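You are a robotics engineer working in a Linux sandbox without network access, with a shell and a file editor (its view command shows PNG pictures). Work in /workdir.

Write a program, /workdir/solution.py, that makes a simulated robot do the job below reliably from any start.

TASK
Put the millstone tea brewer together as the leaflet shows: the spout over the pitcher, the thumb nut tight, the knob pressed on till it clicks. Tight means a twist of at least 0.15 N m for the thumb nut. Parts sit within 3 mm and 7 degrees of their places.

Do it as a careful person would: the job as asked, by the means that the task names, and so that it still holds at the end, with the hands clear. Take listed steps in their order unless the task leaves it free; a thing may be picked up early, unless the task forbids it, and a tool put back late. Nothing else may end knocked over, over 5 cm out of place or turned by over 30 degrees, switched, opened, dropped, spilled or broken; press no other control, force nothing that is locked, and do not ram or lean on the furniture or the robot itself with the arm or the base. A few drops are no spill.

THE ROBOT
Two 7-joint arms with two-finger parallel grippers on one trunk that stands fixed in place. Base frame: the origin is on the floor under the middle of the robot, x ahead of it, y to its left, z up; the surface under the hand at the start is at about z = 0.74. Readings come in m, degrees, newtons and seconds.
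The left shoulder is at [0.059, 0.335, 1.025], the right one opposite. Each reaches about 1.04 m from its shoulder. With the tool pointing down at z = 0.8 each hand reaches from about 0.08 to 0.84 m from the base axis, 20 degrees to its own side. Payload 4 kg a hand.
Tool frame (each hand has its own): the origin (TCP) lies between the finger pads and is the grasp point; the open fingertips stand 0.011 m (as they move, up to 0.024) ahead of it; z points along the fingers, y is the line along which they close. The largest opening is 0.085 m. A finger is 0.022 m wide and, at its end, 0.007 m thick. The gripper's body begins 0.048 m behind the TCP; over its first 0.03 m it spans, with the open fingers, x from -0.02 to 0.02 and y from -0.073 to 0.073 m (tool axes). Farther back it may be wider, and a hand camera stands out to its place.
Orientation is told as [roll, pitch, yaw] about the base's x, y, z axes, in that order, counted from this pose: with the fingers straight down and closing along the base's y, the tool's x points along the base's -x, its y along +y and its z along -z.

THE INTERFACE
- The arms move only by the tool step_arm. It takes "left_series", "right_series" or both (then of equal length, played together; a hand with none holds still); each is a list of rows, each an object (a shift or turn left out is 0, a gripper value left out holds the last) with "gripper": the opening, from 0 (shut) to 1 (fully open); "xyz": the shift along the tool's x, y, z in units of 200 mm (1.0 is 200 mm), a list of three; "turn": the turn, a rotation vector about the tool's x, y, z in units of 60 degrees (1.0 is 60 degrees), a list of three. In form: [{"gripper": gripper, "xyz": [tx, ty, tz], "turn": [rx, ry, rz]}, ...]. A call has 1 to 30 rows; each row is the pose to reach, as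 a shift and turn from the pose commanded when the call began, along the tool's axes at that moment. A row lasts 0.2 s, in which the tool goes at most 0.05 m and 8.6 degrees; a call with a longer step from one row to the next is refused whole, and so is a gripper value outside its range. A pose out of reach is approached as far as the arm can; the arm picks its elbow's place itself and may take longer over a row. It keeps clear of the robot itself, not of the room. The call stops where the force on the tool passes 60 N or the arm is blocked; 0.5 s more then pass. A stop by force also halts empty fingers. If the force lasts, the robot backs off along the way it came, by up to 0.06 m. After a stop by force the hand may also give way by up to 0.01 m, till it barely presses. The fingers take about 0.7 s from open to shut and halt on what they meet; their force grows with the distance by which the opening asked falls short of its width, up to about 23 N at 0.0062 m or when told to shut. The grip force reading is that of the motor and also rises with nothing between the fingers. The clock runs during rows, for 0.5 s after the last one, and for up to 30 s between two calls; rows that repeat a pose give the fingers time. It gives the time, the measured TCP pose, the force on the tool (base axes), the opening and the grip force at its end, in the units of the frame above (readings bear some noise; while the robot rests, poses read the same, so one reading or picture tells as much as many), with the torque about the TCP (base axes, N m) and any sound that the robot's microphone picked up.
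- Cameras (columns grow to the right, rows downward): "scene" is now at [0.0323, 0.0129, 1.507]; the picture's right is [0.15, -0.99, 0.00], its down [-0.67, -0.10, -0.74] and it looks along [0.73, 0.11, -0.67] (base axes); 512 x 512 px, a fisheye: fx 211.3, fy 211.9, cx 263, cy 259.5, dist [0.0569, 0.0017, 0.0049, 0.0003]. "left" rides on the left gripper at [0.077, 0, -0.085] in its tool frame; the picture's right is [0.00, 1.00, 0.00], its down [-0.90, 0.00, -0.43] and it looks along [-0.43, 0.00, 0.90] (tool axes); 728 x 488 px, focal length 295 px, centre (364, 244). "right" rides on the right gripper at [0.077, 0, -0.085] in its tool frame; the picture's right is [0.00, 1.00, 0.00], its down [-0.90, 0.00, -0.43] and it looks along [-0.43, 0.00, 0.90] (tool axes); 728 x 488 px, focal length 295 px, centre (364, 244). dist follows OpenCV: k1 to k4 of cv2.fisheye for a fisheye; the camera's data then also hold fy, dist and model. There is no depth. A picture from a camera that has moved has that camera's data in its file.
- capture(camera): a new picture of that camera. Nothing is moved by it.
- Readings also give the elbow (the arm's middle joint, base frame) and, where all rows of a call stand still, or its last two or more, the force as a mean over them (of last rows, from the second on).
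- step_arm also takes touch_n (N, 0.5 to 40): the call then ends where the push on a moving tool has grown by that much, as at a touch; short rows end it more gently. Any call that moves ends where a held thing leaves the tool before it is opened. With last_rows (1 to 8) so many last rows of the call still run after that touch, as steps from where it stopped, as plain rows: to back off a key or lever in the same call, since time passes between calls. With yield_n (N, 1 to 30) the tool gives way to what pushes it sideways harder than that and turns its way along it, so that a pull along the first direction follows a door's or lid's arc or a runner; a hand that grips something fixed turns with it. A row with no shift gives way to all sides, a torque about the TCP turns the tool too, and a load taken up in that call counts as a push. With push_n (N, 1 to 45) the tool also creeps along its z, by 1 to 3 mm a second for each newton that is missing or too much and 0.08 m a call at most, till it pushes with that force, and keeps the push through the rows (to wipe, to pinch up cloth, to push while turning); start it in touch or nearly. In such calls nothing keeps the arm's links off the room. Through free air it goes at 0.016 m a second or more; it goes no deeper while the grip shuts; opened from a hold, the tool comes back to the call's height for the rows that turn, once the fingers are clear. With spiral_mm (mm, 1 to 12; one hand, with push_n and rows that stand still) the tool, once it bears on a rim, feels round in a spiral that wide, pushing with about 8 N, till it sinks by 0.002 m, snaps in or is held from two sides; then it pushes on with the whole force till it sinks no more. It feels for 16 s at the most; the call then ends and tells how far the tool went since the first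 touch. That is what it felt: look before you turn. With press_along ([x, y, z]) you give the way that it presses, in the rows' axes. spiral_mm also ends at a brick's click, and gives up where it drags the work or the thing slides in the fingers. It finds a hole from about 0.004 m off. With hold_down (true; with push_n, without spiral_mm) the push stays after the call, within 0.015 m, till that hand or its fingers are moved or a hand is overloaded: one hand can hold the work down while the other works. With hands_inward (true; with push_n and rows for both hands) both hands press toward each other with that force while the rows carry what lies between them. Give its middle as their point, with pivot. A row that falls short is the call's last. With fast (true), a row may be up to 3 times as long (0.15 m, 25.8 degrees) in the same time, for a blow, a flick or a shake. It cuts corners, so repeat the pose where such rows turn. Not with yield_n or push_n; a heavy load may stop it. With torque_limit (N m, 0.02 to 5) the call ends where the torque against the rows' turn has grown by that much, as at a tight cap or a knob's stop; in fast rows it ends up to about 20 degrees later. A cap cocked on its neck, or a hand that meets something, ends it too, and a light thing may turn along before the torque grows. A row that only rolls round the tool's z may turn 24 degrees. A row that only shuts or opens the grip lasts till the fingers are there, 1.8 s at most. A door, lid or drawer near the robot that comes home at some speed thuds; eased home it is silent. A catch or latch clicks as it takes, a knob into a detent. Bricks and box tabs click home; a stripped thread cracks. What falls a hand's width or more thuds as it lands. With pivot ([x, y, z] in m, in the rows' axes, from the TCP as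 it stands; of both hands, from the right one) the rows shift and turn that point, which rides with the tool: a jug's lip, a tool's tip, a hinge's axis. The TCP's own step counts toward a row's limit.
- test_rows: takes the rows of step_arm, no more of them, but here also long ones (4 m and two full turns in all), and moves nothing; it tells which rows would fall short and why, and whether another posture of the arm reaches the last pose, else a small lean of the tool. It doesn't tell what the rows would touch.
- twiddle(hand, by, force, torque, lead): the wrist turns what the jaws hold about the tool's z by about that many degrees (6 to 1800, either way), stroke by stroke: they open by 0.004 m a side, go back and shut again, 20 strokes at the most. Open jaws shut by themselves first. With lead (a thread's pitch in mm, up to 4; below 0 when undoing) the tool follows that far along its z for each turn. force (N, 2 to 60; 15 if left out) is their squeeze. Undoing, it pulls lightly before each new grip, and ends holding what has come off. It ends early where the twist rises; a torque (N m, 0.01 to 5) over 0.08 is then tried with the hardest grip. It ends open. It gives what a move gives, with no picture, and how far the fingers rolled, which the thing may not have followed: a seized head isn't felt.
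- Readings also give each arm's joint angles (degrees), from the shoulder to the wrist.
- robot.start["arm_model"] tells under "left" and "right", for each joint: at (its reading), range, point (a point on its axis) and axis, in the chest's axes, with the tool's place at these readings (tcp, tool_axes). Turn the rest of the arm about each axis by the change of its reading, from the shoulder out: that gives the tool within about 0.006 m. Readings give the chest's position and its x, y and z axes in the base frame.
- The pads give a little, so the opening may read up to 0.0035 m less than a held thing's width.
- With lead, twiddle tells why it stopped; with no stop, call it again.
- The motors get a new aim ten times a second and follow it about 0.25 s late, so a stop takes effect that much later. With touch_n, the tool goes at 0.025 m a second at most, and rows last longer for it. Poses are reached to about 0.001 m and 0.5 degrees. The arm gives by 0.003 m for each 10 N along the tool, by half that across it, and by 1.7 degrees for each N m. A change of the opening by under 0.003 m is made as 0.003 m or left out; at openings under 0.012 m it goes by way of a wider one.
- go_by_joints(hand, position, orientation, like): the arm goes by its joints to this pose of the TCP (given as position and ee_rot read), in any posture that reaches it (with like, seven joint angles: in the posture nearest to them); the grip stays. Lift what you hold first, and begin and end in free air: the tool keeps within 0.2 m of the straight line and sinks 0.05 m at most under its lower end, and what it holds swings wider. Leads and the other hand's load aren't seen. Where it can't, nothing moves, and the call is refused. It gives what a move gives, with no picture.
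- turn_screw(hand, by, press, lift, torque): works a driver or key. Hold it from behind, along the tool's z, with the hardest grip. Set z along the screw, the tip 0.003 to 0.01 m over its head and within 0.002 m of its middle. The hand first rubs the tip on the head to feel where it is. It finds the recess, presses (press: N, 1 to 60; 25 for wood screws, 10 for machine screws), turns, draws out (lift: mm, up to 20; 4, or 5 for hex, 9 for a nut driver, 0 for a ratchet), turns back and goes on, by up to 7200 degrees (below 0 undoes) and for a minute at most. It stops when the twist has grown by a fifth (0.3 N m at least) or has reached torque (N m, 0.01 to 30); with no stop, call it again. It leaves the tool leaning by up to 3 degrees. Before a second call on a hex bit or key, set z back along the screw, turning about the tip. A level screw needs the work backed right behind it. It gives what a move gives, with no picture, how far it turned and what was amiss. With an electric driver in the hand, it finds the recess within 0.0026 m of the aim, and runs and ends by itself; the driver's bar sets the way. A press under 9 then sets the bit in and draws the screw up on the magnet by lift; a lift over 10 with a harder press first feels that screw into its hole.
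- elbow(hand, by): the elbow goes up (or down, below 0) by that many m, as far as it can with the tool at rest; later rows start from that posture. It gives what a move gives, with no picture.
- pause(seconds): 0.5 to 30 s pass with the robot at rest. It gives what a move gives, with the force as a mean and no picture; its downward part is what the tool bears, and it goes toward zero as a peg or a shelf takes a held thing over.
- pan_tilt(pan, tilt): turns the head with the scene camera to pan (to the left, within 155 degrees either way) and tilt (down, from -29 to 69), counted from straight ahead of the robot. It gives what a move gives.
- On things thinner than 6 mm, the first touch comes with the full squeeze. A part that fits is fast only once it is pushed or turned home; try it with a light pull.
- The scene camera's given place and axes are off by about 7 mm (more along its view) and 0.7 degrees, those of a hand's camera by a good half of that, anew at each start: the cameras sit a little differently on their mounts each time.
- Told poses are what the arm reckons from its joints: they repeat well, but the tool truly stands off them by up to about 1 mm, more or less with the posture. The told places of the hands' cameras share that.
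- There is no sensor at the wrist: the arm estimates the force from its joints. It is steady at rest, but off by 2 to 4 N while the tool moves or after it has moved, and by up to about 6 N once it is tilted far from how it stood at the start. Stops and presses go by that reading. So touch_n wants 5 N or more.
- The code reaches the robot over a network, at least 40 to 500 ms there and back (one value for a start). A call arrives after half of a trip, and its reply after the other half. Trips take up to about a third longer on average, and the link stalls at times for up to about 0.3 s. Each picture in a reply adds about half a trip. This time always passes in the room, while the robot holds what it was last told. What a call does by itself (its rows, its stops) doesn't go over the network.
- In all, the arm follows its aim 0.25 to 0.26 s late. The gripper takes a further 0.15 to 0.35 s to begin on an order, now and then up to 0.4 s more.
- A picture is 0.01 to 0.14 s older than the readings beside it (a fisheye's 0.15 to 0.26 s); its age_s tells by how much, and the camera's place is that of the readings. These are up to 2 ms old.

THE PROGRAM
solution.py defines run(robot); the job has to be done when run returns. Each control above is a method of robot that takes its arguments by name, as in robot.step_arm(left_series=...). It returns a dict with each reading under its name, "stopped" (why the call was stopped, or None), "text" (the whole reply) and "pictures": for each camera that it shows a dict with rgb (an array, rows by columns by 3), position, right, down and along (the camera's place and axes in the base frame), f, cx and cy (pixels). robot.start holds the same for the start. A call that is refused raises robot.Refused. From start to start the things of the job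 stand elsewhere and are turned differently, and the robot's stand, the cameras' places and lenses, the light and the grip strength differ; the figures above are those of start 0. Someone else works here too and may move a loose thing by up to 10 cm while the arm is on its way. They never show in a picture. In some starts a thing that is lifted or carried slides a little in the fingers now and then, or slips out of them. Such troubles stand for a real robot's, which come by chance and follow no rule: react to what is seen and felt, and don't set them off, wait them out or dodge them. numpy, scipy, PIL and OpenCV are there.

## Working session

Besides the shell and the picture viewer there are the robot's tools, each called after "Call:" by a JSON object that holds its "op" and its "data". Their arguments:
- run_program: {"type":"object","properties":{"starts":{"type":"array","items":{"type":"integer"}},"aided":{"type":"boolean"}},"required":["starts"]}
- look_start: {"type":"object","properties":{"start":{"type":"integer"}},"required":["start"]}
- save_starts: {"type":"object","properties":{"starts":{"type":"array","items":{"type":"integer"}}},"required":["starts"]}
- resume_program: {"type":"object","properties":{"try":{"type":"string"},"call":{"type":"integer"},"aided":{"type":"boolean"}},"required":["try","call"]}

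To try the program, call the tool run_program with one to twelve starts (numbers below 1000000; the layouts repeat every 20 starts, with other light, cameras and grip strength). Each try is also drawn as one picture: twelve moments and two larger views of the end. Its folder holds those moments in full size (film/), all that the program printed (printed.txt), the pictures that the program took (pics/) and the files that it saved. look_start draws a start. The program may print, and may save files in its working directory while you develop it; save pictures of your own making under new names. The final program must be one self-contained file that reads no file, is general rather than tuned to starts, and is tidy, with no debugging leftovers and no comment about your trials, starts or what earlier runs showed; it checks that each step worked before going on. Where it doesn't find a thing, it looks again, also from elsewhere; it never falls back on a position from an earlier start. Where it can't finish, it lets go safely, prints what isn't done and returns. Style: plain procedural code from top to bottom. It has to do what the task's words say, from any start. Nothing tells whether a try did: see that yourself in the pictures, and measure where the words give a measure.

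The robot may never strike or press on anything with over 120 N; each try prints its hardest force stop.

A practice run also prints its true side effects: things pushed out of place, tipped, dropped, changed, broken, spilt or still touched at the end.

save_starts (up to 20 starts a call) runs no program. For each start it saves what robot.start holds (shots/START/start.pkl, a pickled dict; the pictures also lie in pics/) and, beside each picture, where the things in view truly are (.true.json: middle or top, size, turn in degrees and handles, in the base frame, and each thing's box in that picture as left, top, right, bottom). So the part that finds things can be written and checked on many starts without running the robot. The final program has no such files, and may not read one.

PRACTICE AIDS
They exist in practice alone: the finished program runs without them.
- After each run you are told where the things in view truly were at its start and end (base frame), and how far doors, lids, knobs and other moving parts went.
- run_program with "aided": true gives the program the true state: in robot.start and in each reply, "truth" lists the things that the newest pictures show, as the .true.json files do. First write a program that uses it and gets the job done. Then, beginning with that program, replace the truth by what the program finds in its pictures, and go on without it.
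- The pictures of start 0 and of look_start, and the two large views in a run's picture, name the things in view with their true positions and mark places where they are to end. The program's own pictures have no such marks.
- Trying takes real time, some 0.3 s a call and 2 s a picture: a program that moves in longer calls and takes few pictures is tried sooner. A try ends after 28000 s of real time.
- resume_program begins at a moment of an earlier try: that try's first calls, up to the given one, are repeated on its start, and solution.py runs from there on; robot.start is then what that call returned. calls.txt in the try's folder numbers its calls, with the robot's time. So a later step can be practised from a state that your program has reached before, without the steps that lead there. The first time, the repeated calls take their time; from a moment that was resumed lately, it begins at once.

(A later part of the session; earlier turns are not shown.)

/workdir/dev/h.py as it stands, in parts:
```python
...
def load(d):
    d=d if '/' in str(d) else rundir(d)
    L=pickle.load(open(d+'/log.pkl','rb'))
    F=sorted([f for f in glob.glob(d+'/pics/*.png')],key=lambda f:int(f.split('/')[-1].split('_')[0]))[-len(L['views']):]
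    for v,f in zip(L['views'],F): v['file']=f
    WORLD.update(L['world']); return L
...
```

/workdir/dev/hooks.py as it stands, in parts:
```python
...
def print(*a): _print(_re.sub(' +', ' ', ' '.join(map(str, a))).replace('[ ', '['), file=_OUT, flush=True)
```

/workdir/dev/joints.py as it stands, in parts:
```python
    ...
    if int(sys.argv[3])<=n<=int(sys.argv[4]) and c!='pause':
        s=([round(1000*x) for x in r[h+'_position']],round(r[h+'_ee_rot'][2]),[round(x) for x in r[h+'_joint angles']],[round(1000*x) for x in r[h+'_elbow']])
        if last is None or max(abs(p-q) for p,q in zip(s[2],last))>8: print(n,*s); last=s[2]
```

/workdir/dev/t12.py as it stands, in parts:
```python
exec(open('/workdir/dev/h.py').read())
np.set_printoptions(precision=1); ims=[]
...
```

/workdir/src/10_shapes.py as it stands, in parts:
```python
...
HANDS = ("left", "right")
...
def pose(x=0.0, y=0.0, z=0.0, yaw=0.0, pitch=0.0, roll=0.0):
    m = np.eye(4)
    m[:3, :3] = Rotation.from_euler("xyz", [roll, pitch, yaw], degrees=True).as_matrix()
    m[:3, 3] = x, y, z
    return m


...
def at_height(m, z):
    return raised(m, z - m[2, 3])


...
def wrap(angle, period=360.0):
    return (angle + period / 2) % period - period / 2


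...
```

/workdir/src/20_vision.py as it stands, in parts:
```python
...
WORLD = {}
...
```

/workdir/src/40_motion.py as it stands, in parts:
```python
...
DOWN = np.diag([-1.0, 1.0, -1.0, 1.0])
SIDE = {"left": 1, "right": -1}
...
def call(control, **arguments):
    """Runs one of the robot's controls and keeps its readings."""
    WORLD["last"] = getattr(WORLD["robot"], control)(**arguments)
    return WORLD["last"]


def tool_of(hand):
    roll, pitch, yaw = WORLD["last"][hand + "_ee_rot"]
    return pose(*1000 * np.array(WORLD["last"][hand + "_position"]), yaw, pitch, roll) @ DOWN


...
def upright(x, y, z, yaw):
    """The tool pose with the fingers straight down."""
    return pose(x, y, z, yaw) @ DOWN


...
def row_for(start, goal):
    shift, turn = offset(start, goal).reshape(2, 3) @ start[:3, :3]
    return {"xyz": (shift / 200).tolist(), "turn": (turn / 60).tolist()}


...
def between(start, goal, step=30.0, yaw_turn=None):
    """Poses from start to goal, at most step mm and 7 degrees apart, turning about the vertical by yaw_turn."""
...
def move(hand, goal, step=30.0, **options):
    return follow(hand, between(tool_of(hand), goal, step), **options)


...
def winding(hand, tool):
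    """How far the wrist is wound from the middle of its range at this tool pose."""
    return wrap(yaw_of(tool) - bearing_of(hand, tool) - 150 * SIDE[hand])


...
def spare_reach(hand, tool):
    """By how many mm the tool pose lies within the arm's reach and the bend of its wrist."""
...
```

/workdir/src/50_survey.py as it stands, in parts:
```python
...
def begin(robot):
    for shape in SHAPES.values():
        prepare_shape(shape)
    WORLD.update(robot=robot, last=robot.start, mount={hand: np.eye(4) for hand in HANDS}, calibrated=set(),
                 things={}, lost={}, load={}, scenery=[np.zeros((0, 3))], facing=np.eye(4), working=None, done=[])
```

```bash
cd /workdir && cat src/50_survey.py; cat dev/hooks.py dev/h.py dev/ed.py dev/mk.sh dev/sum.sh
```

```text
# ---------------------------------------------------------------- looking over the table

PARTS = ("pillar", "pitcher", "cup", "bed", "washer", "nut", "bowl", "basket", "lid", "handle", "knob")


def area_round(where, reach):
    x, y = where[:2, 3]
    return max(x - reach, WORK_AREA[0]), min(x + reach, WORK_AREA[1]), y - reach, y + reach


def loose_parts():
    held = [load["name"] for load in WORLD["load"].values()]
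    return [name for name in PARTS if name not in WORLD["done"] + held]


def find_base():
    """Looks down from above the leaflet's top till the base and the leaflet's plane are found."""
    views = []
    for hand in HANDS:
        move(hand, at_height(tool_of(hand), HIGH - 20))
    for spots in ([("right", 450, -250), ("left", 450, 200), ("left", 400, 0)],
                  [("left", 330, 100), ("left", 520, 300), ("left", 400, 420), ("right", 480, -50)]):
        for hand, x, y in spots:
            travel(hand, upright(x, y, HIGH, 0))
            views.append(look(hand))
        base, sure = find_slab(views, "base", WORK_AREA)
        if sure > 0.45:
            break
    else:
        raise Trouble("the base is not in sight")
    leaflet, _ = find_leaflet(views, base)
    face = [(-4, y, z) for y in np.arange(-700, 500, 10) for z in np.linspace(0, LEAFLET_LENGTH + 6, 30)]
    WORLD["scenery"].append(apply(leaflet, face))
    WORLD["facing"] = pose(*base[:3, 3], yaw_of(leaflet))
    WORLD["things"]["base"] = base
    return views


def look_over(hand, spots, height=190.0):
    """A view of each spot (x, y, and the yaw to look with), or from as near to it as the arm gets."""
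    views = []
    for x, y, yaw in spots:
        inward = unit(np.array([380 - x, 100 * SIDE[hand] - y, 0]))
        tools = (viewpoint([x, y, TABLE] + pull * inward, height + lift, yaw, behind=60)
                 for pull in range(0, 300, 20) for lift in (0, 40, 80))
        tool = next((t for t in tools if can_stand(hand, t, FULL_OPENING, 30)), None)
        if tool is not None:
            travel(hand, tool, FULL_OPENING)
            views.append(look(hand))
    return views


def tour(hand):
    """Views of the base and what stands round it, from several sides."""
    facing, side = WORLD["facing"], SIDE[hand]
    stops = (-60, 170, 0), (-60, 0, 0), (-60, -170, 20), (-20, -150, 90), (-70, -60, 180), (-50, 120, 250)
    return look_over(hand, [(*apply(facing, [x, y * side, 0])[:2], yaw_of(facing) + yaw * side) for x, y, yaw in stops])


def note_clutter(views):
    """Adds the coloured boxes that are no part of the brewer to what the hands keep off."""
    points = plan_points(area_round(WORLD["facing"], 560), TABLE + 30, 8.0)
    points = points[plan_colour(views, points, "vivid") > 0.6]
    for name, where in WORLD["things"].items():
        points = points[np.linalg.norm(points[:, :2] - where[:2, 3], axis=1) > SHAPES[name]["radius"] + 30]
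    WORLD["scenery"] += [points + [0, 0, 14], points - [0, 0, 10]]


def survey():
    """Finds the base, the leaflet, the holder and the parts, and calibrates the left camera on them."""
    things, high_views = WORLD["things"], find_base()
    views = tour("left")
    calibrate("left", views, things)
    views += [view for view in high_views if view["hand"] == "left"]
    area = area_round(things["base"], 400)
    holder, sure = find_slab(views, "holder", area)
    if sure > 0.45:
        things["holder"] = refine(views, "holder", holder, STANDING, {})
    find_parts(views, PARTS, area)
    calibrate("left", views, things)
    WORLD["calibrated"].add("left")
    note_clutter(views + [view for view in high_views if view["hand"] == "right"])
    spread = cv2.convexHull(np.float32([where[:2, 3] for where in things.values()]))
    WORLD["spots"] = [p for p in plan_points(area, TABLE, 15.0).reshape(-1, 3)
                      if cv2.pointPolygonTest(spread, tuple(p[:2]), False) > 0]


def seek(hand, name):
    """Looks for a part that is not where it was: first round that place, then over the whole table."""
    things = WORLD["things"]
    was = WORLD["lost"].pop(name, None)
    if was is not None:
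        yaw = yaw_of(WORLD["facing"])
        views = look_over(hand, [(*was[:2, 3], yaw + turn * SIDE[hand]) for turn in (0, 100, 200)])
        find_parts(views, [name], area_round(was, 170))
    if name not in things:
        find_parts(tour(hand), loose_parts(), area_round(things["base"], 450))
    if name not in things:
        raise Trouble(f"the {name} is not in sight")


def begin(robot):
    for shape in SHAPES.values():
        prepare_shape(shape)
    WORLD.update(robot=robot, last=robot.start, mount={hand: np.eye(4) for hand in HANDS}, calibrated=set(),
                 things={}, lost={}, load={}, scenery=[np.zeros((0, 3))], facing=np.eye(4), working=None, done=[])


# ======== development hooks
import pickle as _pk, time as _time, traceback as _tb
np.set_printoptions(suppress=True, linewidth=200, precision=1)
_LOG = dict(views=[], calls=[], marks=[])
_TRUTH = {}
def _truth(r):
    for t in r.get('truth') or []:
        n = t['name'].split()[-1]
        if n in SHAPES and 'size' in t: _TRUTH[n] = t
_call = call
def call(control, **a):
    r = _call(control, **a); _truth(r); _LOG['n'] = _LOG.get('n', 0) + 1
    extra = [l for l in r['text'].split('\n') if not l.startswith(('left_', 'right_', 'chest', 'head', 'clock', 'left joints', 'right joints'))]
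    _LOG['calls'].append((_LOG['n'], control, {k: v for k, v in a.items() if 'series' not in k}, {k: v for k, v in r.items() if k not in ('pictures',)}))
    if extra:
        h = WORLD['working'] or 'left'
        print('   #%d' % _LOG['n'], control, {k: v for k, v in a.items() if 'series' not in k}, r[h + '_position'], r[h + '_wrist_force'], r[h + '_wrist_torque'], r[h + '_grip_width'], ' | '.join(extra).replace("; the commanded pose now lies on the row's line, as far along as the tool got", '').replace('the force on the tool changed by as much as was asked', 'touch'))
    return r
def look(hand):
    call("pause", seconds=0.5)
    r = WORLD["robot"].capture(camera=hand); _truth(r); _LOG['n'] += 1
    pic = r["pictures"][hand]
    _LOG['views'].append(dict(n=_LOG['n'], pic={k: v for k, v in pic.items() if k != 'rgb'}, hand=hand, tool=tool_of(hand), width=width_of(hand), truth=r.get('truth'),
        tag='<'.join(f.name for f in _tb.extract_stack()[-2:-5:-1]), things=dict(WORLD['things']), load={h: dict(l) for h, l in WORLD['load'].items()}, mount=dict(WORLD['mount']), done=list(WORLD['done'])))
    return make_view(pic, hand, tool_of(hand), width_of(hand), WORLD["load"].get(hand))
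def dbg(*a):
    print('#%d v%d' % (_LOG.get('n', 0), len(_LOG['views']) - 1), *[np.r_[x[:3, 3], yaw_of(x), tilt_of(x)] if getattr(x, 'shape', 0) == (4, 4) else round(float(x), 2) if isinstance(x, (float, np.floating)) else x for x in a])
def tr(*names):
    return ' '.join('T:%s %s y%.0f t%.0f' % (n, np.round(1000*np.r_[t['centre'][:2], t['foot_top_z'][0]]).astype(int), t['yaw'], t['tilt']) for n in names for t in [_TRUTH.get(n)] if t)
def te(n, w):
    t = _TRUTH.get(n)
    if not t: return ''
    b = SHAPES[n]['bounds']
    return 'TE %s t%.0f y%.0f' % (1000 * np.array(t['centre']) - apply(w, (b[0::2] + b[1::2]) / 2 * [n != 'pitcher', 1, 1]), t['tilt'], wrap(t['yaw'] - yaw_of(w), SHAPES[n]['period'] or 1e-3))
def mark(tag):
    _LOG['marks'].append((tag, _LOG.get('n', 0), _pk.dumps({k: v for k, v in WORLD.items() if k not in ('robot', 'last')}))); dbg('MARK', tag, WORLD['last']['clock'])
_run = run
def run(robot):
    _truth(robot.start); t = _time.time()
    try: _run(robot)
    except Exception as e: print(_tb.format_exc()); _print('EXC', repr(e))
    finally:
        _LOG['world'] = {k: v for k, v in WORLD.items() if k not in ('robot', 'last')}
        _pk.dump(_LOG, open('log.pkl', 'wb')); _OUT.close(); _print('real', round(_time.time() - t), 'cpu', round(_time.process_time()), 'done', len(WORLD['done']))
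_OUT = open('dbg.txt', 'w'); _print = print
import re as _re
def print(*a): _print(_re.sub(' +', ' ', ' '.join(map(str, a))).replace('[ ', '['), file=_OUT, flush=True)
import glob,pickle,time,sys
for f in sorted(glob.glob('/workdir/src/*.py')): exec(compile(open(f).read(),f,'exec'))
np.set_printoptions(suppress=True,linewidth=200,precision=2)
for s in SHAPES.values(): prepare_shape(s)
WORLD['mount']={h:np.eye(4) for h in HANDS}
def truth_poses(T):
    out={}
    for t in T or []:
        n=t['name'].split()[-1]
        if t['name'] in('carton leaflet',) or 'size' not in t or n not in list(SHAPES)+['leaflet']: continue
        out[n]=pose(t['centre'][0]*1000,t['centre'][1]*1000,t['foot_top_z'][0]*1000,t['yaw'])@pose(x=-{'bed':12.4,'bowl':11.5}.get(n,0))
    return out
def shot_view(s):
    m=np.eye(4); m[:3,:3]=s['pose'][1]; m[:3,3]=s['pose'][0]*1000
    return make_view(s['pic'],s['hand'],m,s['width']*1000)
def overlay(view,things,others={},k=3,size=None,pad=12):
    O=[(n,)+outline(view,n,w,{**others,**things}) for n,w in things.items()]
    px=np.vstack([project(view,apply(w,SHAPES[n]['hull'])) for n,w in things.items()])
    lo=np.clip(px.min(0)-pad,0,[700,460]).astype(int); hi=np.clip(px.max(0)+pad,lo+20,[728,488]).astype(int)
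    if size: k=size/max(hi-lo)
    m=cv2.resize((255*(view['rgb'][lo[1]:hi[1],lo[0]:hi[0],::-1]/255)**.75).astype('u1'),None,fx=k,fy=k,interpolation=cv2.INTER_CUBIC)
    for n,P,N in O:
        if not len(P): continue
        p=project(view,P); a=agreement(view,p[None],N)[0]
        for q,g in zip(p,a): cv2.circle(m,tuple(np.round(((q-lo+.5)*k-.5)*8).astype(int).tolist()),6 if k>1.5 else 1,(0,255,0) if g>.4 else (0,0,255),-1,cv2.LINE_8,3)
    return m[::-1,::-1].copy()
def pack(ims,W=1500,name='z'):
    rows=[[]]
    for m in ims:
        if sum(q.shape[1] for q in rows[-1])+m.shape[1]>W: rows.append([])
        rows[-1].append(m)
    out=[]
    for r in rows:
        o=np.zeros((max(q.shape[0] for q in r),W,3),'u1'); x=0
        for q in r: o[:q.shape[0],x:x+q.shape[1]]=q; x+=q.shape[1]
        out.append(o)
    cv2.imwrite(f'/workdir/pics/{name}.png',np.vstack(out))
def dbg(*a): print(*[np.r_[x[:3, 3], yaw_of(x), tilt_of(x)] if getattr(x, 'shape', 0) == (4, 4) else round(float(x), 2) if isinstance(x, (float, np.floating)) else x for x in a])
def rundir(k): return glob.glob(f'/workdir/runs/{int(k):03d}_*')[0]
def load(d):
    d=d if '/' in str(d) else rundir(d)
    L=pickle.load(open(d+'/log.pkl','rb'))
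    F=sorted([f for f in glob.glob(d+'/pics/*.png')],key=lambda f:int(f.split('/')[-1].split('_')[0]))[-len(L['views']):]
    for v,f in zip(L['views'],F): v['file']=f
    WORLD.update(L['world']); return L
def getview(s): return make_view(dict(s['pic'],rgb=cv2.imread(s['file'])[:,:,::-1].copy()),s['hand'],s['tool'],s['width'],s['load'].get(s['hand']))
def sub(f,*pairs):
    import glob
    f=glob.glob(f'/workdir/src/{f}*.py')[0] if '/' not in f else f
    s=open(f).read()
    for a,b in zip(pairs[::2],pairs[1::2]):
        assert s.count(a)==1,(s.count(a),a)
        s=s.replace(a,b)
    open(f,'w').write(s)
def fn(f,name,text):
    import glob,re
    f=glob.glob(f'/workdir/src/{f}*.py')[0]
    s=open(f).read()
    m=re.search(r'^def '+name+r'\(.*?(?=\n\n\n|\n*\Z)',s,re.S|re.M); assert m,name
    s=s[:m.start()]+text.strip('\n')+s[m.end():] if text.strip() else s[:m.start()].rstrip('\n')+s[m.end():]
    open(f,'w').write(s)
#!/bin/bash
cd /workdir; cat src/*.py "$@" dev/hooks.py > solution.py && python3 -c "import ast;ast.parse(open('solution.py').read())"
#!/bin/bash
# troubles of a batch
for d in $(ls -d /workdir/runs/$1_* | sort -V); do echo "== ${d##*_}"; grep -h "again\|heard\|left the\|leaves\|spiral \[\|ot done\|blocked\|reach" $d/dbg.txt | sed -e 's/; trying again//; s/step_arm {[^}]*} \[[^]]*\] \[[^]]*\] \[[^]]*\]//' | uniq -c | sed 's/^ *1 //; s/^ *//' | cut -c1-${2:-150} | tr '\n' ';'; echo; done
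```

```bash
cd /workdir && cat src/60_handle.py
```

```text
# ---------------------------------------------------------------- taking parts

# For each part: what it goes on, its seat there, how deep it enters, how high on it the fingertips go,
# and its width between the pads. "wall" is the radius of a wall that it is taken by, "shun" the angle
# that the pads keep from its lip, spout or lug, "proud" how high it rests before it is screwed or pressed home.
FITS = {
    "pillar": dict(on="base", seat=pose(SOCKET_X, 0, 8), depth=10, tips=52, width=41.0),
    "pitcher": dict(on="base", seat=pose(PITCHER_X, 0, 14, -90), depth=4, tips=14, width=48.6, shun=45),
    "cup": dict(on="base", seat=pose(CUP_X, 0, 14), depth=4, tips=12, width=47.6),
    "bed": dict(on="pillar", seat=pose(z=74), depth=22, tips=8, width=5.6, wall=43.5, shun=60),
    "washer": dict(on="bed", seat=pose(z=6), depth=16, tips=0.8, width=28.7),
    "nut": dict(on="washer", seat=pose(z=5), depth=11, tips=2, width=25.7, proud=6.1),
    "bowl": dict(on="washer", seat=pose(yaw=180), depth=18, tips=36, width=59.7, shun=50),
    "basket": dict(on="bowl", seat=pose(z=34), depth=28, tips=29.3, width=56.2),
    "lid": dict(on="basket", seat=pose(z=30), depth=7.5, tips=8.5, width=57.5),
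    "handle": dict(on="bowl", seat=pose(LUG_X, 0, 40), depth=13.7, tips=32, width=14.2),
    "knob": dict(on="lid", seat=pose(z=16), depth=8, tips=6, width=19.6, proud=1.2),
}
PLAY = 18.0


def seat_of(name):
    return WORLD["things"][FITS[name]["on"]] @ FITS[name]["seat"]


def grasps(name):
    """Tool poses, in the part's frame, by which it can be taken from above."""
    fit = FITS[name]
    z, wall = fit["tips"] + reach_of_tips(fit["width"]), fit.get("wall", 0)
    options = [pose(yaw=yaw) @ upright(0, y, z, 0) for yaw in range(0, 360, 10) for y in {-wall, wall}]
    return [g for g in options if abs(g[0, 1]) <= np.cos(np.radians(fit.get("shun", 0))) + 1e-6 or g[0, 3] < -1]


def merit(hand, tool, width, cloud):
    """How well the hand can work at this pose; -inf where it can't."""
    spare = min(spare_reach(hand, tool), spare_reach(hand, raised(tool, 70)))
    if spare < 0:
        return -np.inf
    room = clearance(tool, hand_boxes(width), cloud[cloud[:, 2] > tool[2, 3] - reach_of_tips(width)])
    if room < 1.5:
        return -np.inf
    return min(room, 20) + min(room, 8) + min(spare, 50) / 4 - max(0, abs(winding(hand, tool)) - 130) / 5


def turns_alike(name):
    return [pose(yaw=a) for a in range(0, 360, SHAPES[name]["period"] or 10)]


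def plan(name, goal=None):
    """The best hand and grasp for taking the part, and the turn at which it goes to the goal; or None."""
    where, cloud, width = WORLD["things"][name], obstacles([name]), FITS[name]["width"]
    best, best_score, known = None, -np.inf, {}
    for hand in HANDS:
        bonus = 3 * (hand == WORLD["working"]) + 6 * (hand in WORLD["calibrated"])
        for grasp in grasps(name):
            taking = bonus + merit(hand, where @ grasp, width + PLAY, cloud)
            for turn in turns_alike(name) if taking > -np.inf else ():
                score = taking
                if goal is not None:
                    tool = goal @ turn @ grasp
                    key = hand, tuple(np.round(tool, 2).ravel())
                    if key not in known:
                        known[key] = merit(hand, tool, width + 10, cloud) - abs(winding(hand, tool)) / 100
                    score += known[key] - abs(winding(hand, tool) - winding(hand, where @ grasp)) / 40
                if score > best_score:
                    best, best_score = (hand, grasp, turn), score
    return best


def view_from_above(hand, hover, opening=None):
    """A view with the camera nearly over what lies under the hover pose, if the hand can stand there."""
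    for back in (60, 40, 20, 0):
        for lift in range(0, 120, 15):
            tool = raised(hover @ pose(x=-back), lift)
            if can_stand(hand, tool, opening or width_of(hand)):
                travel(hand, tool, opening)
                return [look(hand)]
    return []


def view_from_hover(hand, hover, opening=None):
    """A view from the hover pose, or from as much higher as it takes to be clear."""
    tools = (raised(hover, lift) for lift in range(0, 100, 10))
    travel(hand, next((t for t in tools if can_stand(hand, t, opening or width_of(hand))), hover), opening)
    return [look(hand)]


def turned_a_little(name, where):
    return [where @ pose(yaw=a) for a in ((0, -2.5, 2.5, -5, 5) if SHAPES[name]["period"] else (0,))]


def relocate(views, name):
    """Measures a thing anew near its last place. False if it isn't there."""
    things = WORLD["things"]
    where = search(views, name, [things[name]], level_grid(4, 0.8), things)
    slack = (5, 5, 0.2, 0.01, 0.01, 3 if SHAPES[name]["period"] else 0.01)
    where = best_fit(views, name, turned_a_little(name, where), slack, things, prior=where, reaches=(2.5, 1.5))
    dbg('relocate', name, where, support(views, name, where, things), offset(things[name], where)[[0,1,5]])
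    if support(views, name, where, things) < 0.4 or is_gone(views[-1], name, where):
        return False
    things[name] = at_height(where, things[name][2, 3])
    return True


def is_gone(view, name, where):
    """Whether the view should show the thing there, and doesn't."""
    things = WORLD["things"]
    if len(outline(view, name, where, things)[0]) < 80 or apart(where, camera_of(view)) > 300:
        return False
    return support([view], name, search([view], name, [where], level_grid(3, 1.5), things), things) < 0.2


def lose(name):
    WORLD["lost"][name] = WORLD["things"].pop(name)


def fit_in_hand(view, name, grip):
    """The pose in the fingers that fits the picture best, near the given one."""
    tool = view["tool"]
    if "wall" in FITS[name]:
        guesses, slack = [tool @ pose(yaw=a) @ grip for a in (0, -2, 2, -4, 4)], (5, 5, 5, 5, 15, 10)
    else:
        guesses, slack = [tool @ grip], (3, 1, 3, 1, 15, 3 if SHAPES[name]["period"] else 0.01)
    return inverse(tool) @ best_fit([view], name, guesses, slack, {}, axes=tool[:3, :3])


def pick(hand, name, grasp):
    """Looks at the part from close by, takes it and lifts it a little."""
    things, fit = WORLD["things"], FITS[name]
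    if hand not in WORLD["calibrated"]:
        calibrate(hand, tour(hand), things)
        WORLD["calibrated"].add(hand)
    above, opening = SHAPES[name]["height"] - fit["tips"] + 18, fit["width"] + PLAY
    hover = raised(things[name] @ grasp, above)
    views = view_from_above(hand, at_height(hover, max(hover[2, 3], TABLE + 130)), opening)
    for step in (lambda: [], lambda: view_from_hover(hand, hover, opening)):
        views += step()
        gone = [n for n in loose_parts() for view in views[-1:] if n in things and is_gone(view, n, things[n])]
        for other in gone:
            lose(other)
        if gone:
            raise Trouble(f"the {gone[0]} is not where it was")
    if not relocate(views, name):
        lose(name)
        raise Trouble(f"the {name} is not where it was")
    tool = things[name] @ grasp
    move(hand, raised(tool, above - 10), 15)
    if move(hand, raised(tool, 4), 5, touch_n=8)["stopped"]:
        raise Trouble(f"the fingers met something beside the {name}")
    move(hand, tool, 2)
    set_opening(hand, 0)
    if abs(width_of(hand) - fit["width"]) > 3:
        raise Trouble(f"the fingers did not close on the {name}")
    view = look(hand)
    across = view["tool"][:3, 1]
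    centred = pose(*across * offset(tool, view["tool"])[:3].dot(across)) @ things.pop(name)
    slack = (1, 1, 0.05, 0.05, 0.05, 2 if SHAPES[name]["period"] else 0.01)
    grip = inverse(view["tool"]) @ refine([view], name, centred, slack, {}, reaches=(3, 2))
    seen = fit_in_hand(view, name, grip)
    WORLD["load"][hand] = dict(name=name, grip=seen if "wall" in fit else grip, seen=seen)
    dbg('grip', name, width_of(hand), offset(inverse(grasp), grip), offset(grip, seen), support([view], name, view['tool'] @ seen, {}))
    if move(hand, raised(tool_of(hand), 25), 8)["stopped"]:
        raise Trouble(f"the {name} did not come up with the hand")


def check_grip(hand, view):
    """Takes note if the part has slid in the fingers."""
    load, tool = WORLD["load"][hand], view["tool"]
    name = load["name"]
    seen = fit_in_hand(view, name, load["seen"])
    before, now = (project(view, apply(tool @ grip, SHAPES[name]["hull"])) for grip in (load["seen"], seen))
    dbg('check', name, width_of(hand), offset(load["seen"], seen), np.linalg.norm(now - before, axis=1).max(), support([view], name, tool @ load['seen'], {}), support([view], name, tool @ seen, {}), te(name, tool @ load['grip']))
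    if "wall" in FITS[name] or np.linalg.norm(now - before, axis=1).max() > 2.0:
        load.update(grip=seen @ inverse(load["seen"]) @ load["grip"], seen=seen)


# ---------------------------------------------------------------- placing parts

def held_pose(hand):
    return tool_of(hand) @ WORLD["load"][hand]["grip"]


def bring(hand, where, step, **options):
    """Moves what the hand holds straight to that pose."""
    return move(hand, where @ inverse(WORLD["load"][hand]["grip"]), step, **options)


def let_go(hand):
    """Opens the fingers a little and lifts them clear of the part."""
    where, name = held_pose(hand), WORLD["load"].pop(hand)["name"]
    WORLD["things"][name] = where
    set_opening(hand, width_of(hand) + 10)
    move(hand, raised(tool_of(hand), SHAPES[name]["height"] - FITS[name]["tips"] + 22), 10)


def put_down(hand):
    """Stands the held part on a free spot of the table that both hands reach."""
    load, cloud, here = WORLD["load"][hand], obstacles(), held_pose(hand)
    low = cloud[cloud[:, 2] < TABLE + 200, :2]

    def appeal(spot):
        room = np.linalg.norm(low - spot[:2], axis=1).min() - SHAPES[load["name"]]["radius"]
        spare = min(spare_reach(h, upright(*spot[:2], TABLE + 130, 0)) for h in HANDS)
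        return min(room, 45) + min(room, 15) + min(spare, 20) / 4 - np.linalg.norm(spot[:2] - here[:2, 3]) / 25

    places = [pose(*spot, yaw_of(here) + turn) for spot in sorted(WORLD["spots"], key=appeal, reverse=True)[:30]
              for turn in (0, 45, -45, 90, -90, 135, -135, 180)]
    scores = [merit(hand, place @ inverse(load["grip"]), width_of(hand) + 10, cloud) - k / 8
              for k, place in enumerate(places)]
    place = places[np.argmax(scores)]
    travel(hand, raised(place, 20) @ inverse(load["grip"]))
    check_grip(hand, look(hand))
    bring(hand, raised(place, 8), 8)
    bring(hand, raised(place, -1), 2, touch_n=6)
    let_go(hand)
    WORLD["things"][load["name"]] = place


def aim(hand, name, turn):
    """Carries the part over its seat, measures both and lines it up just above. Returns the seat."""
    fit, load = FITS[name], WORLD["load"][hand]
    hover = raised(seat_of(name) @ turn @ inverse(load["grip"]), fit["depth"] + 25)
    views = view_from_above(hand, hover) + view_from_hover(hand, hover)
    check_grip(hand, views[-1])
    if not relocate(views, fit["on"]):
        raise Trouble(f"the {fit['on']} is not where it was")
    seat = seat_of(name) @ turn
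    for gap in (10, 6, 3):
        bring(hand, raised(seat, fit["depth"] + gap), 8)
    return seat


def insert(hand, name, turn):
    """Lowers the part into its seat, feeling for it if it rests on the rim. Returns the seat."""
    for _ in range(3):
        seat = aim(hand, name, turn)
        rest = raised(seat, FITS[name].get("proud", 0))
        bring(hand, raised(rest, -1), 3, touch_n=6)
        dbg('down', offset(rest, held_pose(hand)))
        if offset(rest, held_pose(hand))[2] > 1.5:
            call("step_arm", **{hand + "_series": [{}] * 3}, push_n=7, spiral_mm=2.5)
            dbg('spiral', offset(rest, held_pose(hand)))
        check_grip(hand, look(hand))
        if offset(rest, held_pose(hand))[2] < 2.0:
            return seat
        move(hand, raised(tool_of(hand), FITS[name]["depth"] + 10), 5)
    raise Trouble(f"the {name} does not go into its seat")


def screw_down(hand, seat):
    """Runs the nut down the stud and tightens it to well over the twist asked for."""
    torque = 0.3
    for _ in range(8):
        reply = call("twiddle", hand=hand, by=700, force=20, torque=torque, lead=1.0)
        stopped, tool = reply["stopped"] or "", tool_of(hand)
        dbg('twiddle', offset(seat, held_pose(hand)), stopped)
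        if "twist" in stopped:
            return
        if "nothing" in stopped:
            break
        move(hand, upright(*seat[:2, 3], tool[2, 3], yaw_of(tool)))
    raise Trouble("the nut does not come tight")


def press_home(hand, name):
    """Presses on the part's top with the shut fingertips till it clicks."""
    x, y, z = apply(WORLD["things"][name], [0, 0, SHAPES[name]["height"] + reach_of_tips(0)])
    touching = upright(x, y, z, yaw_of(tool_of(hand)))
    travel(hand, raised(touching, 20), 0)
    for force in (24, 32, 40):
        move(hand, raised(touching, 4), 8)
        heard = move(hand, raised(touching, -4 - 0.35 * force), 1.2, touch_n=force)["text"]
        heard += move(hand, raised(tool_of(hand), 30), 5)["text"]
        if "snap" in heard or "click" in heard:
            return
    raise Trouble(f"the {name} did not click")


def inspect(hand, name, proud=0.0):
    """Looks at a part that was let go, and notes its pose. True if it sits in its seat."""
    things, seat = WORLD["things"], raised(seat_of(name), proud)
    if not SHAPES[name]["period"]:
        seat = pose(*seat[:3, 3], yaw_of(things["base"]))
    views = [look(hand)] + view_from_above(hand, tool_of(hand))
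    slack = (5, 5, 3, 3, 3, 5 if SHAPES[name]["period"] else 0.01)
    guesses = turned_a_little(name, seat) + [raised(seat, z) for z in (3, 6, FITS[name]["depth"])]
    found = best_fit(views, name, guesses, slack, things, reaches=(4, 2.5, 1.5))
    miss = offset(seat, found)
    dbg('inspect', name, miss, support(views, name, found, things), tr(name))
    things[name] = seat
    return (support(views, name, found, things) > 0.45 and np.hypot(*miss[:2]) < 2.7 and abs(miss[2]) < 2
            and tilt_of(found) < 4.5 and abs(miss[5]) < 5.5 and relocate(views, name))


def mount(name):
    """One go at bringing a part to its seat."""
    choice = plan(name, seat_of(name))
    if choice is None:
        set_aside(name)
        raise Trouble(f"the {name} had to be set down on the way")
    hand, grasp, turn = choice
    pick(hand, name, grasp)
    seat = insert(hand, name, turn)
    if name == "nut":
        screw_down(hand, seat)
    let_go(hand)
    if name == "knob" and inspect(hand, name, FITS[name]["proud"]):
        press_home(hand, name)
    if not inspect(hand, name):
        lose(name)
        raise Trouble(f"the {name} does not sit right")
    WORLD["done"].append(name)


def set_aside(name):
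    choice = plan(name)
    if choice is None:
        raise Trouble(f"no hand can take the {name} from where it is")
    pick(choice[0], name, choice[1])
    put_down(choice[0])


def recover():
    """After a step that went wrong: sets down what the hand still holds, and lifts it clear."""
    hand = WORLD["working"]
    load = WORLD["load"].get(hand)
    look(hand); dbg('recover', width_of(hand), tool_of(hand), tr(*([load['name']] if load else WORLD['lost'])))
    if load and width_of(hand) > FITS[load["name"]]["width"] / 2:
        put_down(hand)
    elif load:
        WORLD["lost"][load["name"]] = held_pose(hand)
        del WORLD["load"][hand]
    else:
        set_opening(hand, width_of(hand) + 8)
    move(hand, at_height(tool_of(hand), max(tool_of(hand)[2, 3], TABLE + 130)), 10)


def persist(step, name):
    """Repeats a step with a part till it works, looking for what has moved in between."""
    for _ in range(5):
        try:
            for other in loose_parts():
                if other in WORLD["lost"] or other == name and name not in WORLD["things"]:
                    seek(WORLD["working"], other)
            return step(name)
        except Trouble as trouble:
            print(f"{trouble}; trying again")
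            recover()
    raise Trouble(f"the {name} could not be placed")


def run(robot):
    begin(robot)
    survey()
    for name in PARTS:
        if name in WORLD["things"] and in_box(apply(inverse(WORLD["things"]["base"]), WORLD["things"][name][:3, 3] - [0, 0, 5]), SHAPES["base"]["bounds"]):
            persist(set_aside, name)
    for name in PARTS:
        mark(name)
        persist(mount, name)
    travel(WORLD["working"], rest_pose(WORLD["working"]))
```

```bash
cd /workdir && cat dev/joints.py; ls runs | tail -15; cat > dev/t13.py <<'E'
exec(open('/workdir/dev/h.py').read())
R=[]
for d in glob.glob('/workdir/runs/015_*'):
    L=load(d)
    for n,c,a,r in L['calls']:
        WORLD['last']=r
        for h in HANDS:
            if h+'_joint angles' not in r: continue
            t=tool_of(h); j=r[h+'_joint angles']
            R.append((int(d.split('_')[-1].replace('start','')),SIDE[h],*t[:3,3],winding(h,t),wrap(winding(h,t)+SIDE[h]*j[6]),*j))
R=np.unique(np.round(np.array(R)),axis=0)
for s in (1,-1):
    Q=R[R[:,1]==s]; print(s,len(Q),np.percentile(Q[:,6],[0,1,5,25,50,75,95,99,100]))
    for k in range(7): print('  j',k+1,np.percentile(Q[:,7+k],[0,1,5,25,50,75,95,99,100]))
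E
python3 dev/t13.py; python3 -c "
import pickle;s=pickle.load(open('/workdir/shots/0/start.pkl','rb'));print(s['arm_model'])"
```

```text
import sys,pickle
L=pickle.load(open(sys.argv[1]+'/log.pkl','rb')); h=sys.argv[2]; last=None
for n,c,a,r in L['calls']:
    if int(sys.argv[3])<=n<=int(sys.argv[4]) and c!='pause':
        s=([round(1000*x) for x in r[h+'_position']],round(r[h+'_ee_rot'][2]),[round(x) for x in r[h+'_joint angles']],[round(1000*x) for x in r[h+'_elbow']])
        if last is None or max(abs(p-q) for p,q in zip(s[2],last))>8: print(n,*s); last=s[2]
013_start7
013_start8
014_start1
015_start0
015_start1
015_start10
015_start11
015_start12
015_start13
015_start14
015_start17
015_start19
015_start5
015_start6
015_start9
1 2187 [-32.    -9.14   5.    18.    24.    33.    49.7   68.    86.  ]
  j 1 [-42.   -24.   -12.     8.    19.    35.    65.    94.28 175.  ]
  j 2 [-63.  -4.  17.  27.  34.  44.  58.  64.  70.]
  j 3 [-102.    -64.    -42.    -21.5   -10.      4.     32.     89.14  104.  ]
  j 4 [  7.  37.  57.  82.  95. 105. 122. 135. 142.]
  j 5 [-45. -40. -20.  -2.   7.  16.  33.  62.  98.]
  j 6 [ 13.  19.  29.  47.  54.  62.  80.  90. 117.]
  j 7 [-97.  -88.  -60.7  21.   37.   81.  150.  169.  176. ]
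-1 334 [-108.   -101.    -88.    -60.    -53.    -32.     -3.      3.67   24.  ]
  j 1 [-138.   -135.67 -130.   -115.   -104.    -79.      2.     27.68   36.  ]
  j 2 [-69.   -68.   -61.35 -51.   -42.    -3.25  32.    59.    59.  ]
  j 3 [-151.   -150.   -143.   -132.   -118.    -80.     -6.     47.39   69.  ]
  j 4 [ 38.    40.    54.    64.    84.   102.   122.   140.67 141.  ]
  j 5 [-69.   -68.   -63.35 -44.   -32.    -1.    30.7   74.    74.  ]
  j 6 [ 29.  32.  40.  76.  82.  86.  91. 117. 118.]
  j 7 [-156.   -122.9   -44.     56.     80.    132.75  156.35  176.    176.  ]
{'left': {'at': [-10.17, 24.02, -32.49, 90.41, 13.52, 69.52, 155.17], 'range': [[-175.0, 175.0], [-126.0, 126.0], [-175.0, 175.0], [2.0, 145.0], [-175.0, 175.0], [-117.0, 117.0], [-175.0, 175.0]], 'point': [[0.06, 0.33, -0.1284], [0.0591, 0.3353, 0.0], [0.1422, 0.3567, 0.1922], [0.2244, 0.366, 0.3857], [0.3995, 0.2781, 0.3142], [0.4895, 0.2363, 0.2771], [0.4894, 0.2362, 0.1097]], 'axis': [[0.0, 0.0, -1.0], [-0.1765, 0.9843, 0.0], [0.4007, 0.0719, 0.9134], [0.3341, 0.9168, -0.2187], [0.8503, -0.3932, -0.3499], [0.4199, 0.9076, 0.0004], [0.0002, 0.0003, -1.0]], 'slides': [False, False, False, False, False, False, False], 'tcp': [0.4895, 0.2363, -0.0324], 'tool_axes': [[-1.0, 0.0, -0.0002], [0.0, 1.0, 0.0003], [0.0002, 0.0003, -1.0]]}, 'right': {'at': [4.94, 35.21, -34.96, 74.67, 19.94, 76.05, 140.28], 'range': [[-175.0, 175.0], [-126.0, 126.0], [-175.0, 175.0], [2.0, 145.0], [-175.0, 175.0], [-117.0, 117.0], [-175.0, 175.0]], 'point': [[0.06, -0.33, -0.1284], [0.0605, -0.3354, 0.0], [0.1819, -0.3313, 0.1719], [0.2993, -0.3159, 0.3459], [0.4517, -0.1818, 0.298], [0.5308, -0.1161, 0.2726], [0.531, -0.1159, 0.1052]], 'axis': [[0.0, 0.0, 1.0], [-0.0861, 0.9963, 0.0], [-0.5745, -0.0496, -0.817], [-0.537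, 0.7762, 0.3304], [-0.7477, -0.6193, 0.2397], [-0.638, 0.77, -0.0007], [-0.0015, -0.0004, 1.0]], 'slides': [False, False, False, False, False, False, False], 'tcp': [0.5312, -0.1159, -0.0369], 'tool_axes': [[-1.0, 0.0012, -0.0015], [0.0012, 1.0, 0.0004], [0.0015, 0.0004, -1.0]]}}
```

View /workdir/start0/pics/000_scene.png

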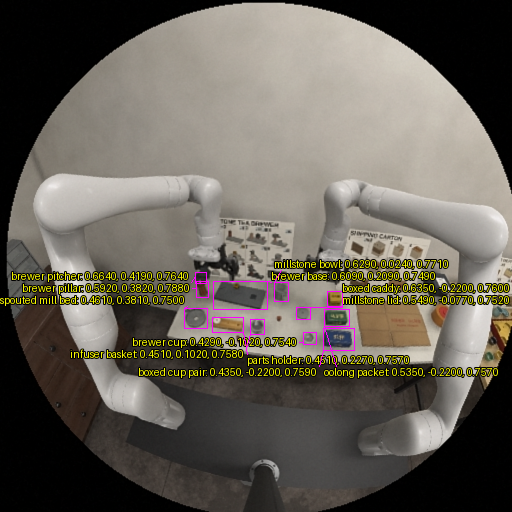

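```bash
cd /workdir && cat > /tmp/main.py <<'E'


def run(robot):
    begin(robot)
    def J(h, tag): _print(tag, np.round(WORLD['last'][h + '_joint angles']), np.round(1000*np.array(WORLD['last'][h + '_elbow'])), round(winding(h, tool_of(h))), WORLD['last']['clock'], WORLD['last']['stopped'])
    def T(h, poses):
        t = _time.time()
        r = robot.test_rows(**{h + '_series': [row_for(tool_of(h), g) for g in poses]})
        _print('TEST', round(_time.time() - t, 2), {k: v for k, v in r.items() if k != 'pictures'})
    h = 'right'
    move(h, at_height(tool_of(h), 1070))
    T(h, [upright(450, -250, 1070, 0)])
    T(h, [upright(450, -250, 1070, 0), upright(600, -120, 1088, 44), upright(900, -120, 1088, 0), upright(450, -250, 1070, 0)])
    T(h, [upright(450, -250, 1070, a) for a in range(0, -400, -60)])
    for h in HANDS:
        s = SIDE[h]
        move(h, at_height(tool_of(h), 1070))
        move(h, upright(430, 330 * s, 1070, 40 * s)); J(h, 'mid')
        move(h, upright(330, 640 * s, 1000, 110 * s)); J(h, 'rest')
        call('elbow', hand=h, by=0.2); J(h, 'elbow'); _print(WORLD['last']['text'][-300:])
        robot.capture(camera=h)
    robot.capture(camera='scene')
    h = 'left'
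    move(h, upright(330, 300, 950, 90)); J(h, 'near')
    move(h, upright(330, 0, 950, 90)); J(h, 'near')
    move(h, upright(400, -200, 950, 90)); J(h, 'near')
    call('elbow', hand=h, by=0.2); J(h, 'elbow')
    move(h, upright(430, 100, 950, 90)); J(h, 'near')
    for yaw in (0, 90, 180, 270):
        for p in (-45, 45):
            g = pose(430, 100, 770, yaw, p) @ DOWN
            _print(yaw, p, round(spare_reach(h, g)), round(winding(h, g)))
            P = between(tool_of(h), at_height(g, 950), 50, yaw - 90)
            T(h, P[3::4] + [g])
E
dev/mk.sh /tmp/main.py
```

```text
(no output)
```

Call:
{"op": "run_program", "data": {"starts": [0], "aided": true}}

```text
start 0: the program ran to its end; ended at 29 s after 28 calls; force stops 0; side effects: none; picture: runs/016_start0/film.png
truly, at the start (base frame, m): brewer base middle [0.609, 0.209, 0.749], turned 84.0 degrees; brewer pillar middle [0.592, 0.382, 0.788], turned -86.0 degrees; brewer pitcher middle [0.664, 0.419, 0.764], turned -160.0 degrees; brewer cup middle [0.429, -0.102, 0.754], turned -57.0 degrees; spouted mill bed middle [0.461, 0.381, 0.75], turned 63.0 degrees; nylon washer middle [0.45, 0.269, 0.768], turned 90.0 degrees; millstone bowl middle [0.629, 0.024, 0.771], turned -159.0 degrees; crank handle middle [0.382, 0.164, 0.766], turned -123.0 degrees; infuser basket middle [0.451, 0.102, 0.758], turned 68.0 degrees; millstone lid middle [0.549, -0.077, 0.752], turned 84.0 degrees; thumb nut middle [0.646, 0.233, 0.764], turned -99.0 degrees; lid knob middle [0.51, 0.021, 0.75], turned 69.0 degrees; parts holder middle [0.451, 0.227, 0.757], turned -90.0 degrees; oolong packet middle [0.535, -0.22, 0.757], turned -86.0 degrees; boxed cup pair middle [0.435, -0.22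, 0.759], turned -90.0 degrees; boxed caddy middle [0.635, -0.22, 0.76], turned -86.0 degrees
truly, at the end (base frame, m): brewer base middle [0.609, 0.209, 0.749], turned 84.0 degrees; brewer pillar middle [0.592, 0.382, 0.788], turned -86.0 degrees; brewer pitcher middle [0.664, 0.419, 0.764], turned -160.0 degrees; brewer cup middle [0.429, -0.102, 0.754], turned -57.0 degrees; spouted mill bed middle [0.461, 0.381, 0.75], turned 63.0 degrees; millstone bowl middle [0.629, 0.024, 0.771], turned -159.0 degrees; infuser basket middle [0.451, 0.102, 0.758], turned 68.0 degrees; millstone lid middle [0.549, -0.077, 0.752], turned 84.0 degrees; parts holder middle [0.451, 0.227, 0.757], turned -90.0 degrees; shipping carton back bottom flap middle [0.451, -0.565, 0.751], turned to 0.0 degrees (shut 90.0, open 0.0); shipping carton back wall middle [0.535, -0.565, 0.751], turned to 178.0 degrees (shut 90.0, open 0.0); red tape gun middle [0.529, -0.79, 0.769], turned 0.0 degrees; shipping carton front bottom flap middle [0.451, -0.425, 0.742], turned to 0.0 degrees (shut 90.0, open 0.0); brewer leaflet middle [0.775, 0.205, 0.886], turned -90.0 degrees; boxed cup pair middle [0.435, -0.22, 0.759], turned -90.0 degrees; shipping carton left bottom flap middle [0.455, -0.395, 0.748], turned to 0.0 degrees (shut 90.0, open 0.0)
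truly, parts that move: shipping carton left wall turns from 90 (shut) to 0 (open) degrees: 2 at the start, 2 to 2 on the way, 2 at the end; shipping carton left bottom flap turns from 90 (shut) to 0 (open) degrees: 0 at the start, 0 to 0 on the way, 0 at the end; shipping carton front bottom flap turns from 90 (shut) to 0 (open) degrees: 0 at the start, 0 to 0 on the way, 0 at the end; shipping carton back bottom flap turns from 90 (shut) to 0 (open) degrees: 0 at the start, 0 to 0 on the way, 0 at the end; shipping carton back wall turns from 90 (shut) to 0 (open) degrees: 178 at the start, 178 to 178 on the way, 178 at the end; shipping carton back top flap turns from 90 (shut) to 0 (open) degrees: 0 at the start, 0 to 0 on the way, 0 at the end
 [0.592, 0.382, 0.788], 'size': [0.042, 0.042, 0.096], 'yaw': -86.0, 'tilt': 0, 'foot_top_z': [0.74, 0.836]}, {'name': 'brewer pitcher', 'centre': [0.664, 0.419, 0.764], 'size': [0.05, 0.05, 0.048], 'yaw': -160.0, 'tilt': 0, 'foot_top_z': [0.74, 0.788]}, {'name': 'brewer cup', 'centre': [0.429, -0.102, 0.754], 'size': [0.048, 0.048, 0.028], 'yaw': -57.0, 'tilt': 0, 'foot_top_z': [0.74, 0.768]}, {'name': 'spouted mill bed', 'centre': [0.461, 0.381, 0.75], 'size': [0.116, 0.091, 0.02], 'yaw': 63.0, 'tilt': 0, 'foot_top_z': [0.74, 0.76]}, {'name': 'millstone bowl', 'centre': [0.629, 0.024, 0.771], 'size': [0.083, 0.06, 0.062], 'yaw': -159.0, 'tilt': 0, 'foot_top_z': [0.74, 0.802]}, {'name': 'infuser basket', 'centre': [0.451, 0.102, 0.758], 'size': [0.057, 0.057, 0.037], 'yaw': 68.0, 'tilt': 0, 'foot_top_z': [0.74, 0.777]}, {'name': 'millstone lid', 'centre': [0.549, -0.077, 0.752], 'size': [0.058, 0.058, 0.024], 'yaw': 84.0, 'tilt': 0, 'foot_top_z': [0.74, 0.764]}, {'name': 'parts holder', 'centre': [0.451, 0.227, 0.757], 'size':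 [0.124, 0.04, 0.034], 'yaw': -90.0, 'tilt': 0, 'foot_top_z': [0.74, 0.774]}, {'name': 'shipping carton back bottom flap', 'centre': [0.451, -0.565, 0.751], 'handles': [[0.424, -0.597, 0.751]], 'moves': 'turns', 'axis': [0.0, -1.0, 0.0], 'pivot': [0.487, -0.565, 0.751], 'now': 0.0, 'shut_open': [90.0, 0.0]}, {'name': 'shipping carton back wall', 'centre': [0.535, -0.565, 0.751], 'moves': 'turns', 'axis': [-1.0, 0.0, 0.0], 'pivot': [0.535, -0.665, 0.749], 'now': 178.0, 'shut_open': [90.0, 0.0]}, {'name': 'red tape gun', 'centre': [0.529, -0.79, 0.769], 'size': [0.307, 0.125, 0.058], 'yaw': 0.0, 'tilt': 0, 'foot_top_z': [0.74, 0.798], 'handles': [[0.435, -0.807, 0.769]]}, {'name': 'shipping carton front bottom flap', 'centre': [0.451, -0.425, 0.742], 'handles': [[0.424, -0.393, 0.742]], 'moves': 'turns', 'axis': [0.0, 1.0, 0.0], 'pivot': [0.487, -0.425, 0.742], 'now': 0.0, 'shut_open': [90.0, 0.0]}, {'name': 'brewer leaflet', 'centre': [0.775, 0.205, 0.886], 'size': [0.42, 0.131, 0.292], 'yaw': -90.0, 'tilt': 0, 'foot_top_z': [0.74, 1.032]}, {'name': 'boxed cup pair', 'centre': [0.435, -0.22, 0.759], 'size': [0.104, 0.054, 0.038], 'yaw': -90.0, 'tilt': 0, 'foot_top_z': [0.74, 0.778]}, {'name': 'shipping carton left bottom flap', 'centre': [0.455, -0.395, 0.748], 'handles': [[0.428, -0.417, 0.749]], 'moves': 'turns', 'axis': [0.0, -1.0, 0.03], 'pivot': [0.491, -0.395, 0.748], 'now': 0.0, 'shut_open': [90.0, 0.0]}]}
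real 25 cpu 0 done 0
```

```bash
cd /workdir && sed -e "s/'truth': .*//" runs/016_start0/printed.txt | cut -c1-900
```

```text
TEST 0.13 {'stopped': None, 'text': 'every row is in reach', 'every row is in reach': '', 
TEST 0.49 {'stopped': None, 'text': 'right hand would fall short: row 3, 4 (row 3: joint 6, 7 at its end (1 is at the shoulder); short by 0.299 m and 44.0 degrees; another posture of the arm reaches the last pose)', 'right hand would fall short': 'row 3, 4 (row 3: joint 6, 7 at its end (1 is at the shoulder); short by 0.299 m and 44.0 degrees; another posture of the arm reaches the last pose)', 
TEST 0.86 {'stopped': None, 'text': 'right hand would fall short: row 4, 5, 6 (row 4: joint 6, 7 at its end (1 is at the shoulder); short by 0.001 m and 110.0 degrees; another posture of the arm reaches the last pose)', 'right hand would fall short': 'row 4, 5, 6 (row 4: joint 6, 7 at its end (1 is at the shoulder); short by 0.001 m and 110.0 degrees; another posture of the arm reaches the last pose)', 
mid [-21.  10. -24.  92.   4.  79. 136.] [ 123.  360. 1440.] -109 4.5 None
rest [-47.  16.   2.  96.  -0.  68. 119.] [ 137.  422. 1428.] -88 7.7 None
elbow [-47.  16.   2.  96.  -0.  68. 119.] [ 137.  421. 1428.] -88 8.6 None
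 [-0.08, 0.0, -0.08]
right_grip_width: 0.0851
right_grip_force: 0.1
right_joint angles: [6.2, 32.9, -35.8, 62.8, 18.6, 89.5, 142.4]
right_elbow: [0.2848, -0.312, 1.3799]
chest position: [0.0001, -0.0, 1.0248]
chest axes: [[1.0, 0.0, 0.0], [0.0, 1.0, 0.0], [0.0, 0.0, 1.0]]
head pan, tilt: [8.4, 42.4]
mid [-23.  10. -27.  92.   4.  78. 136.] [ 122. -363. 1440.] 110 11.7 None
rest [-49.  16.  -0.  96.   1.  68. 118.] [ 134. -423. 1428.] 88 15.5 None
elbow [-49.  16.  -0.  96.   1.  68. 118.] [ 134. -423. 1428.] 88 16.4 None
1
right_joint angles: [-48.8, 16.4, -0.4, 95.5, 0.8, 68.0, 118.2]
right_elbow: [0.1339, -0.4231, 1.4281]
right hand out of reach, approached as far as the arm can: row 1
chest position: [0.0001, -0.0, 1.0248]
chest axes: [[1.0, 0.0, 0.0], [0.0, 1.0, 0.0], [0.0, 0.0, 1.0]]
head pan, tilt: [8.4, 42.4]
near [-15.   3. -22. 123.   1.  54.  83.] [  79.  341. 1445.] -53 19.7 None
near [ 28.  25. -32.  98.  15.  62.  25.] [ 218.  254. 1407.] -9 22.3 None
near [ 47.  52. -28.  48.  22.  84.  22.] [ 287.   92. 1288.] -3 24.5 None
elbow [ 49.  51. -22.  48.  17.  84.  24.] [ 277.   88. 1293.] -2 25.6 None
near [ 14.  25. -25.  96.  12.  62.  47.] [ 230.  295. 1408.] -28 28.4 None
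0 -45 126 -93
TEST 0.5 {'stopped': None, 'text': 'every row is in reach', 'every row is in reach': '', 
0 45 76 -128
TEST 0.15 {'stopped': None, 'text': 'every row is in reach', 'every row is in reach': '', 
90 -45 136 -9
TEST 0.12 {'stopped': None, 'text': 'every row is in reach', 'every row is in reach': '', 
90 45 351 -58
TEST 0.15 {'stopped': None, 'text': 'every row is in reach', 'every row is in reach': '', 
180 -45 76 52
TEST 0.13 {'stopped': None, 'text': 'every row is in reach', 'every row is in reach': '', 
180 45 126 87
TEST 0.19 {'stopped': None, 'text': 'every row is in reach', 'every row is in reach': '', 
270 -45 351 122
TEST 0.24 {'stopped': None, 'text': 'every row is in reach', 'every row is in reach': '', 
270 45 136 171
TEST 0.24 {'stopped': None, 'text': 'every row is in reach', 'every row is in reach': '', 
real 25 cpu 0 done 0
```

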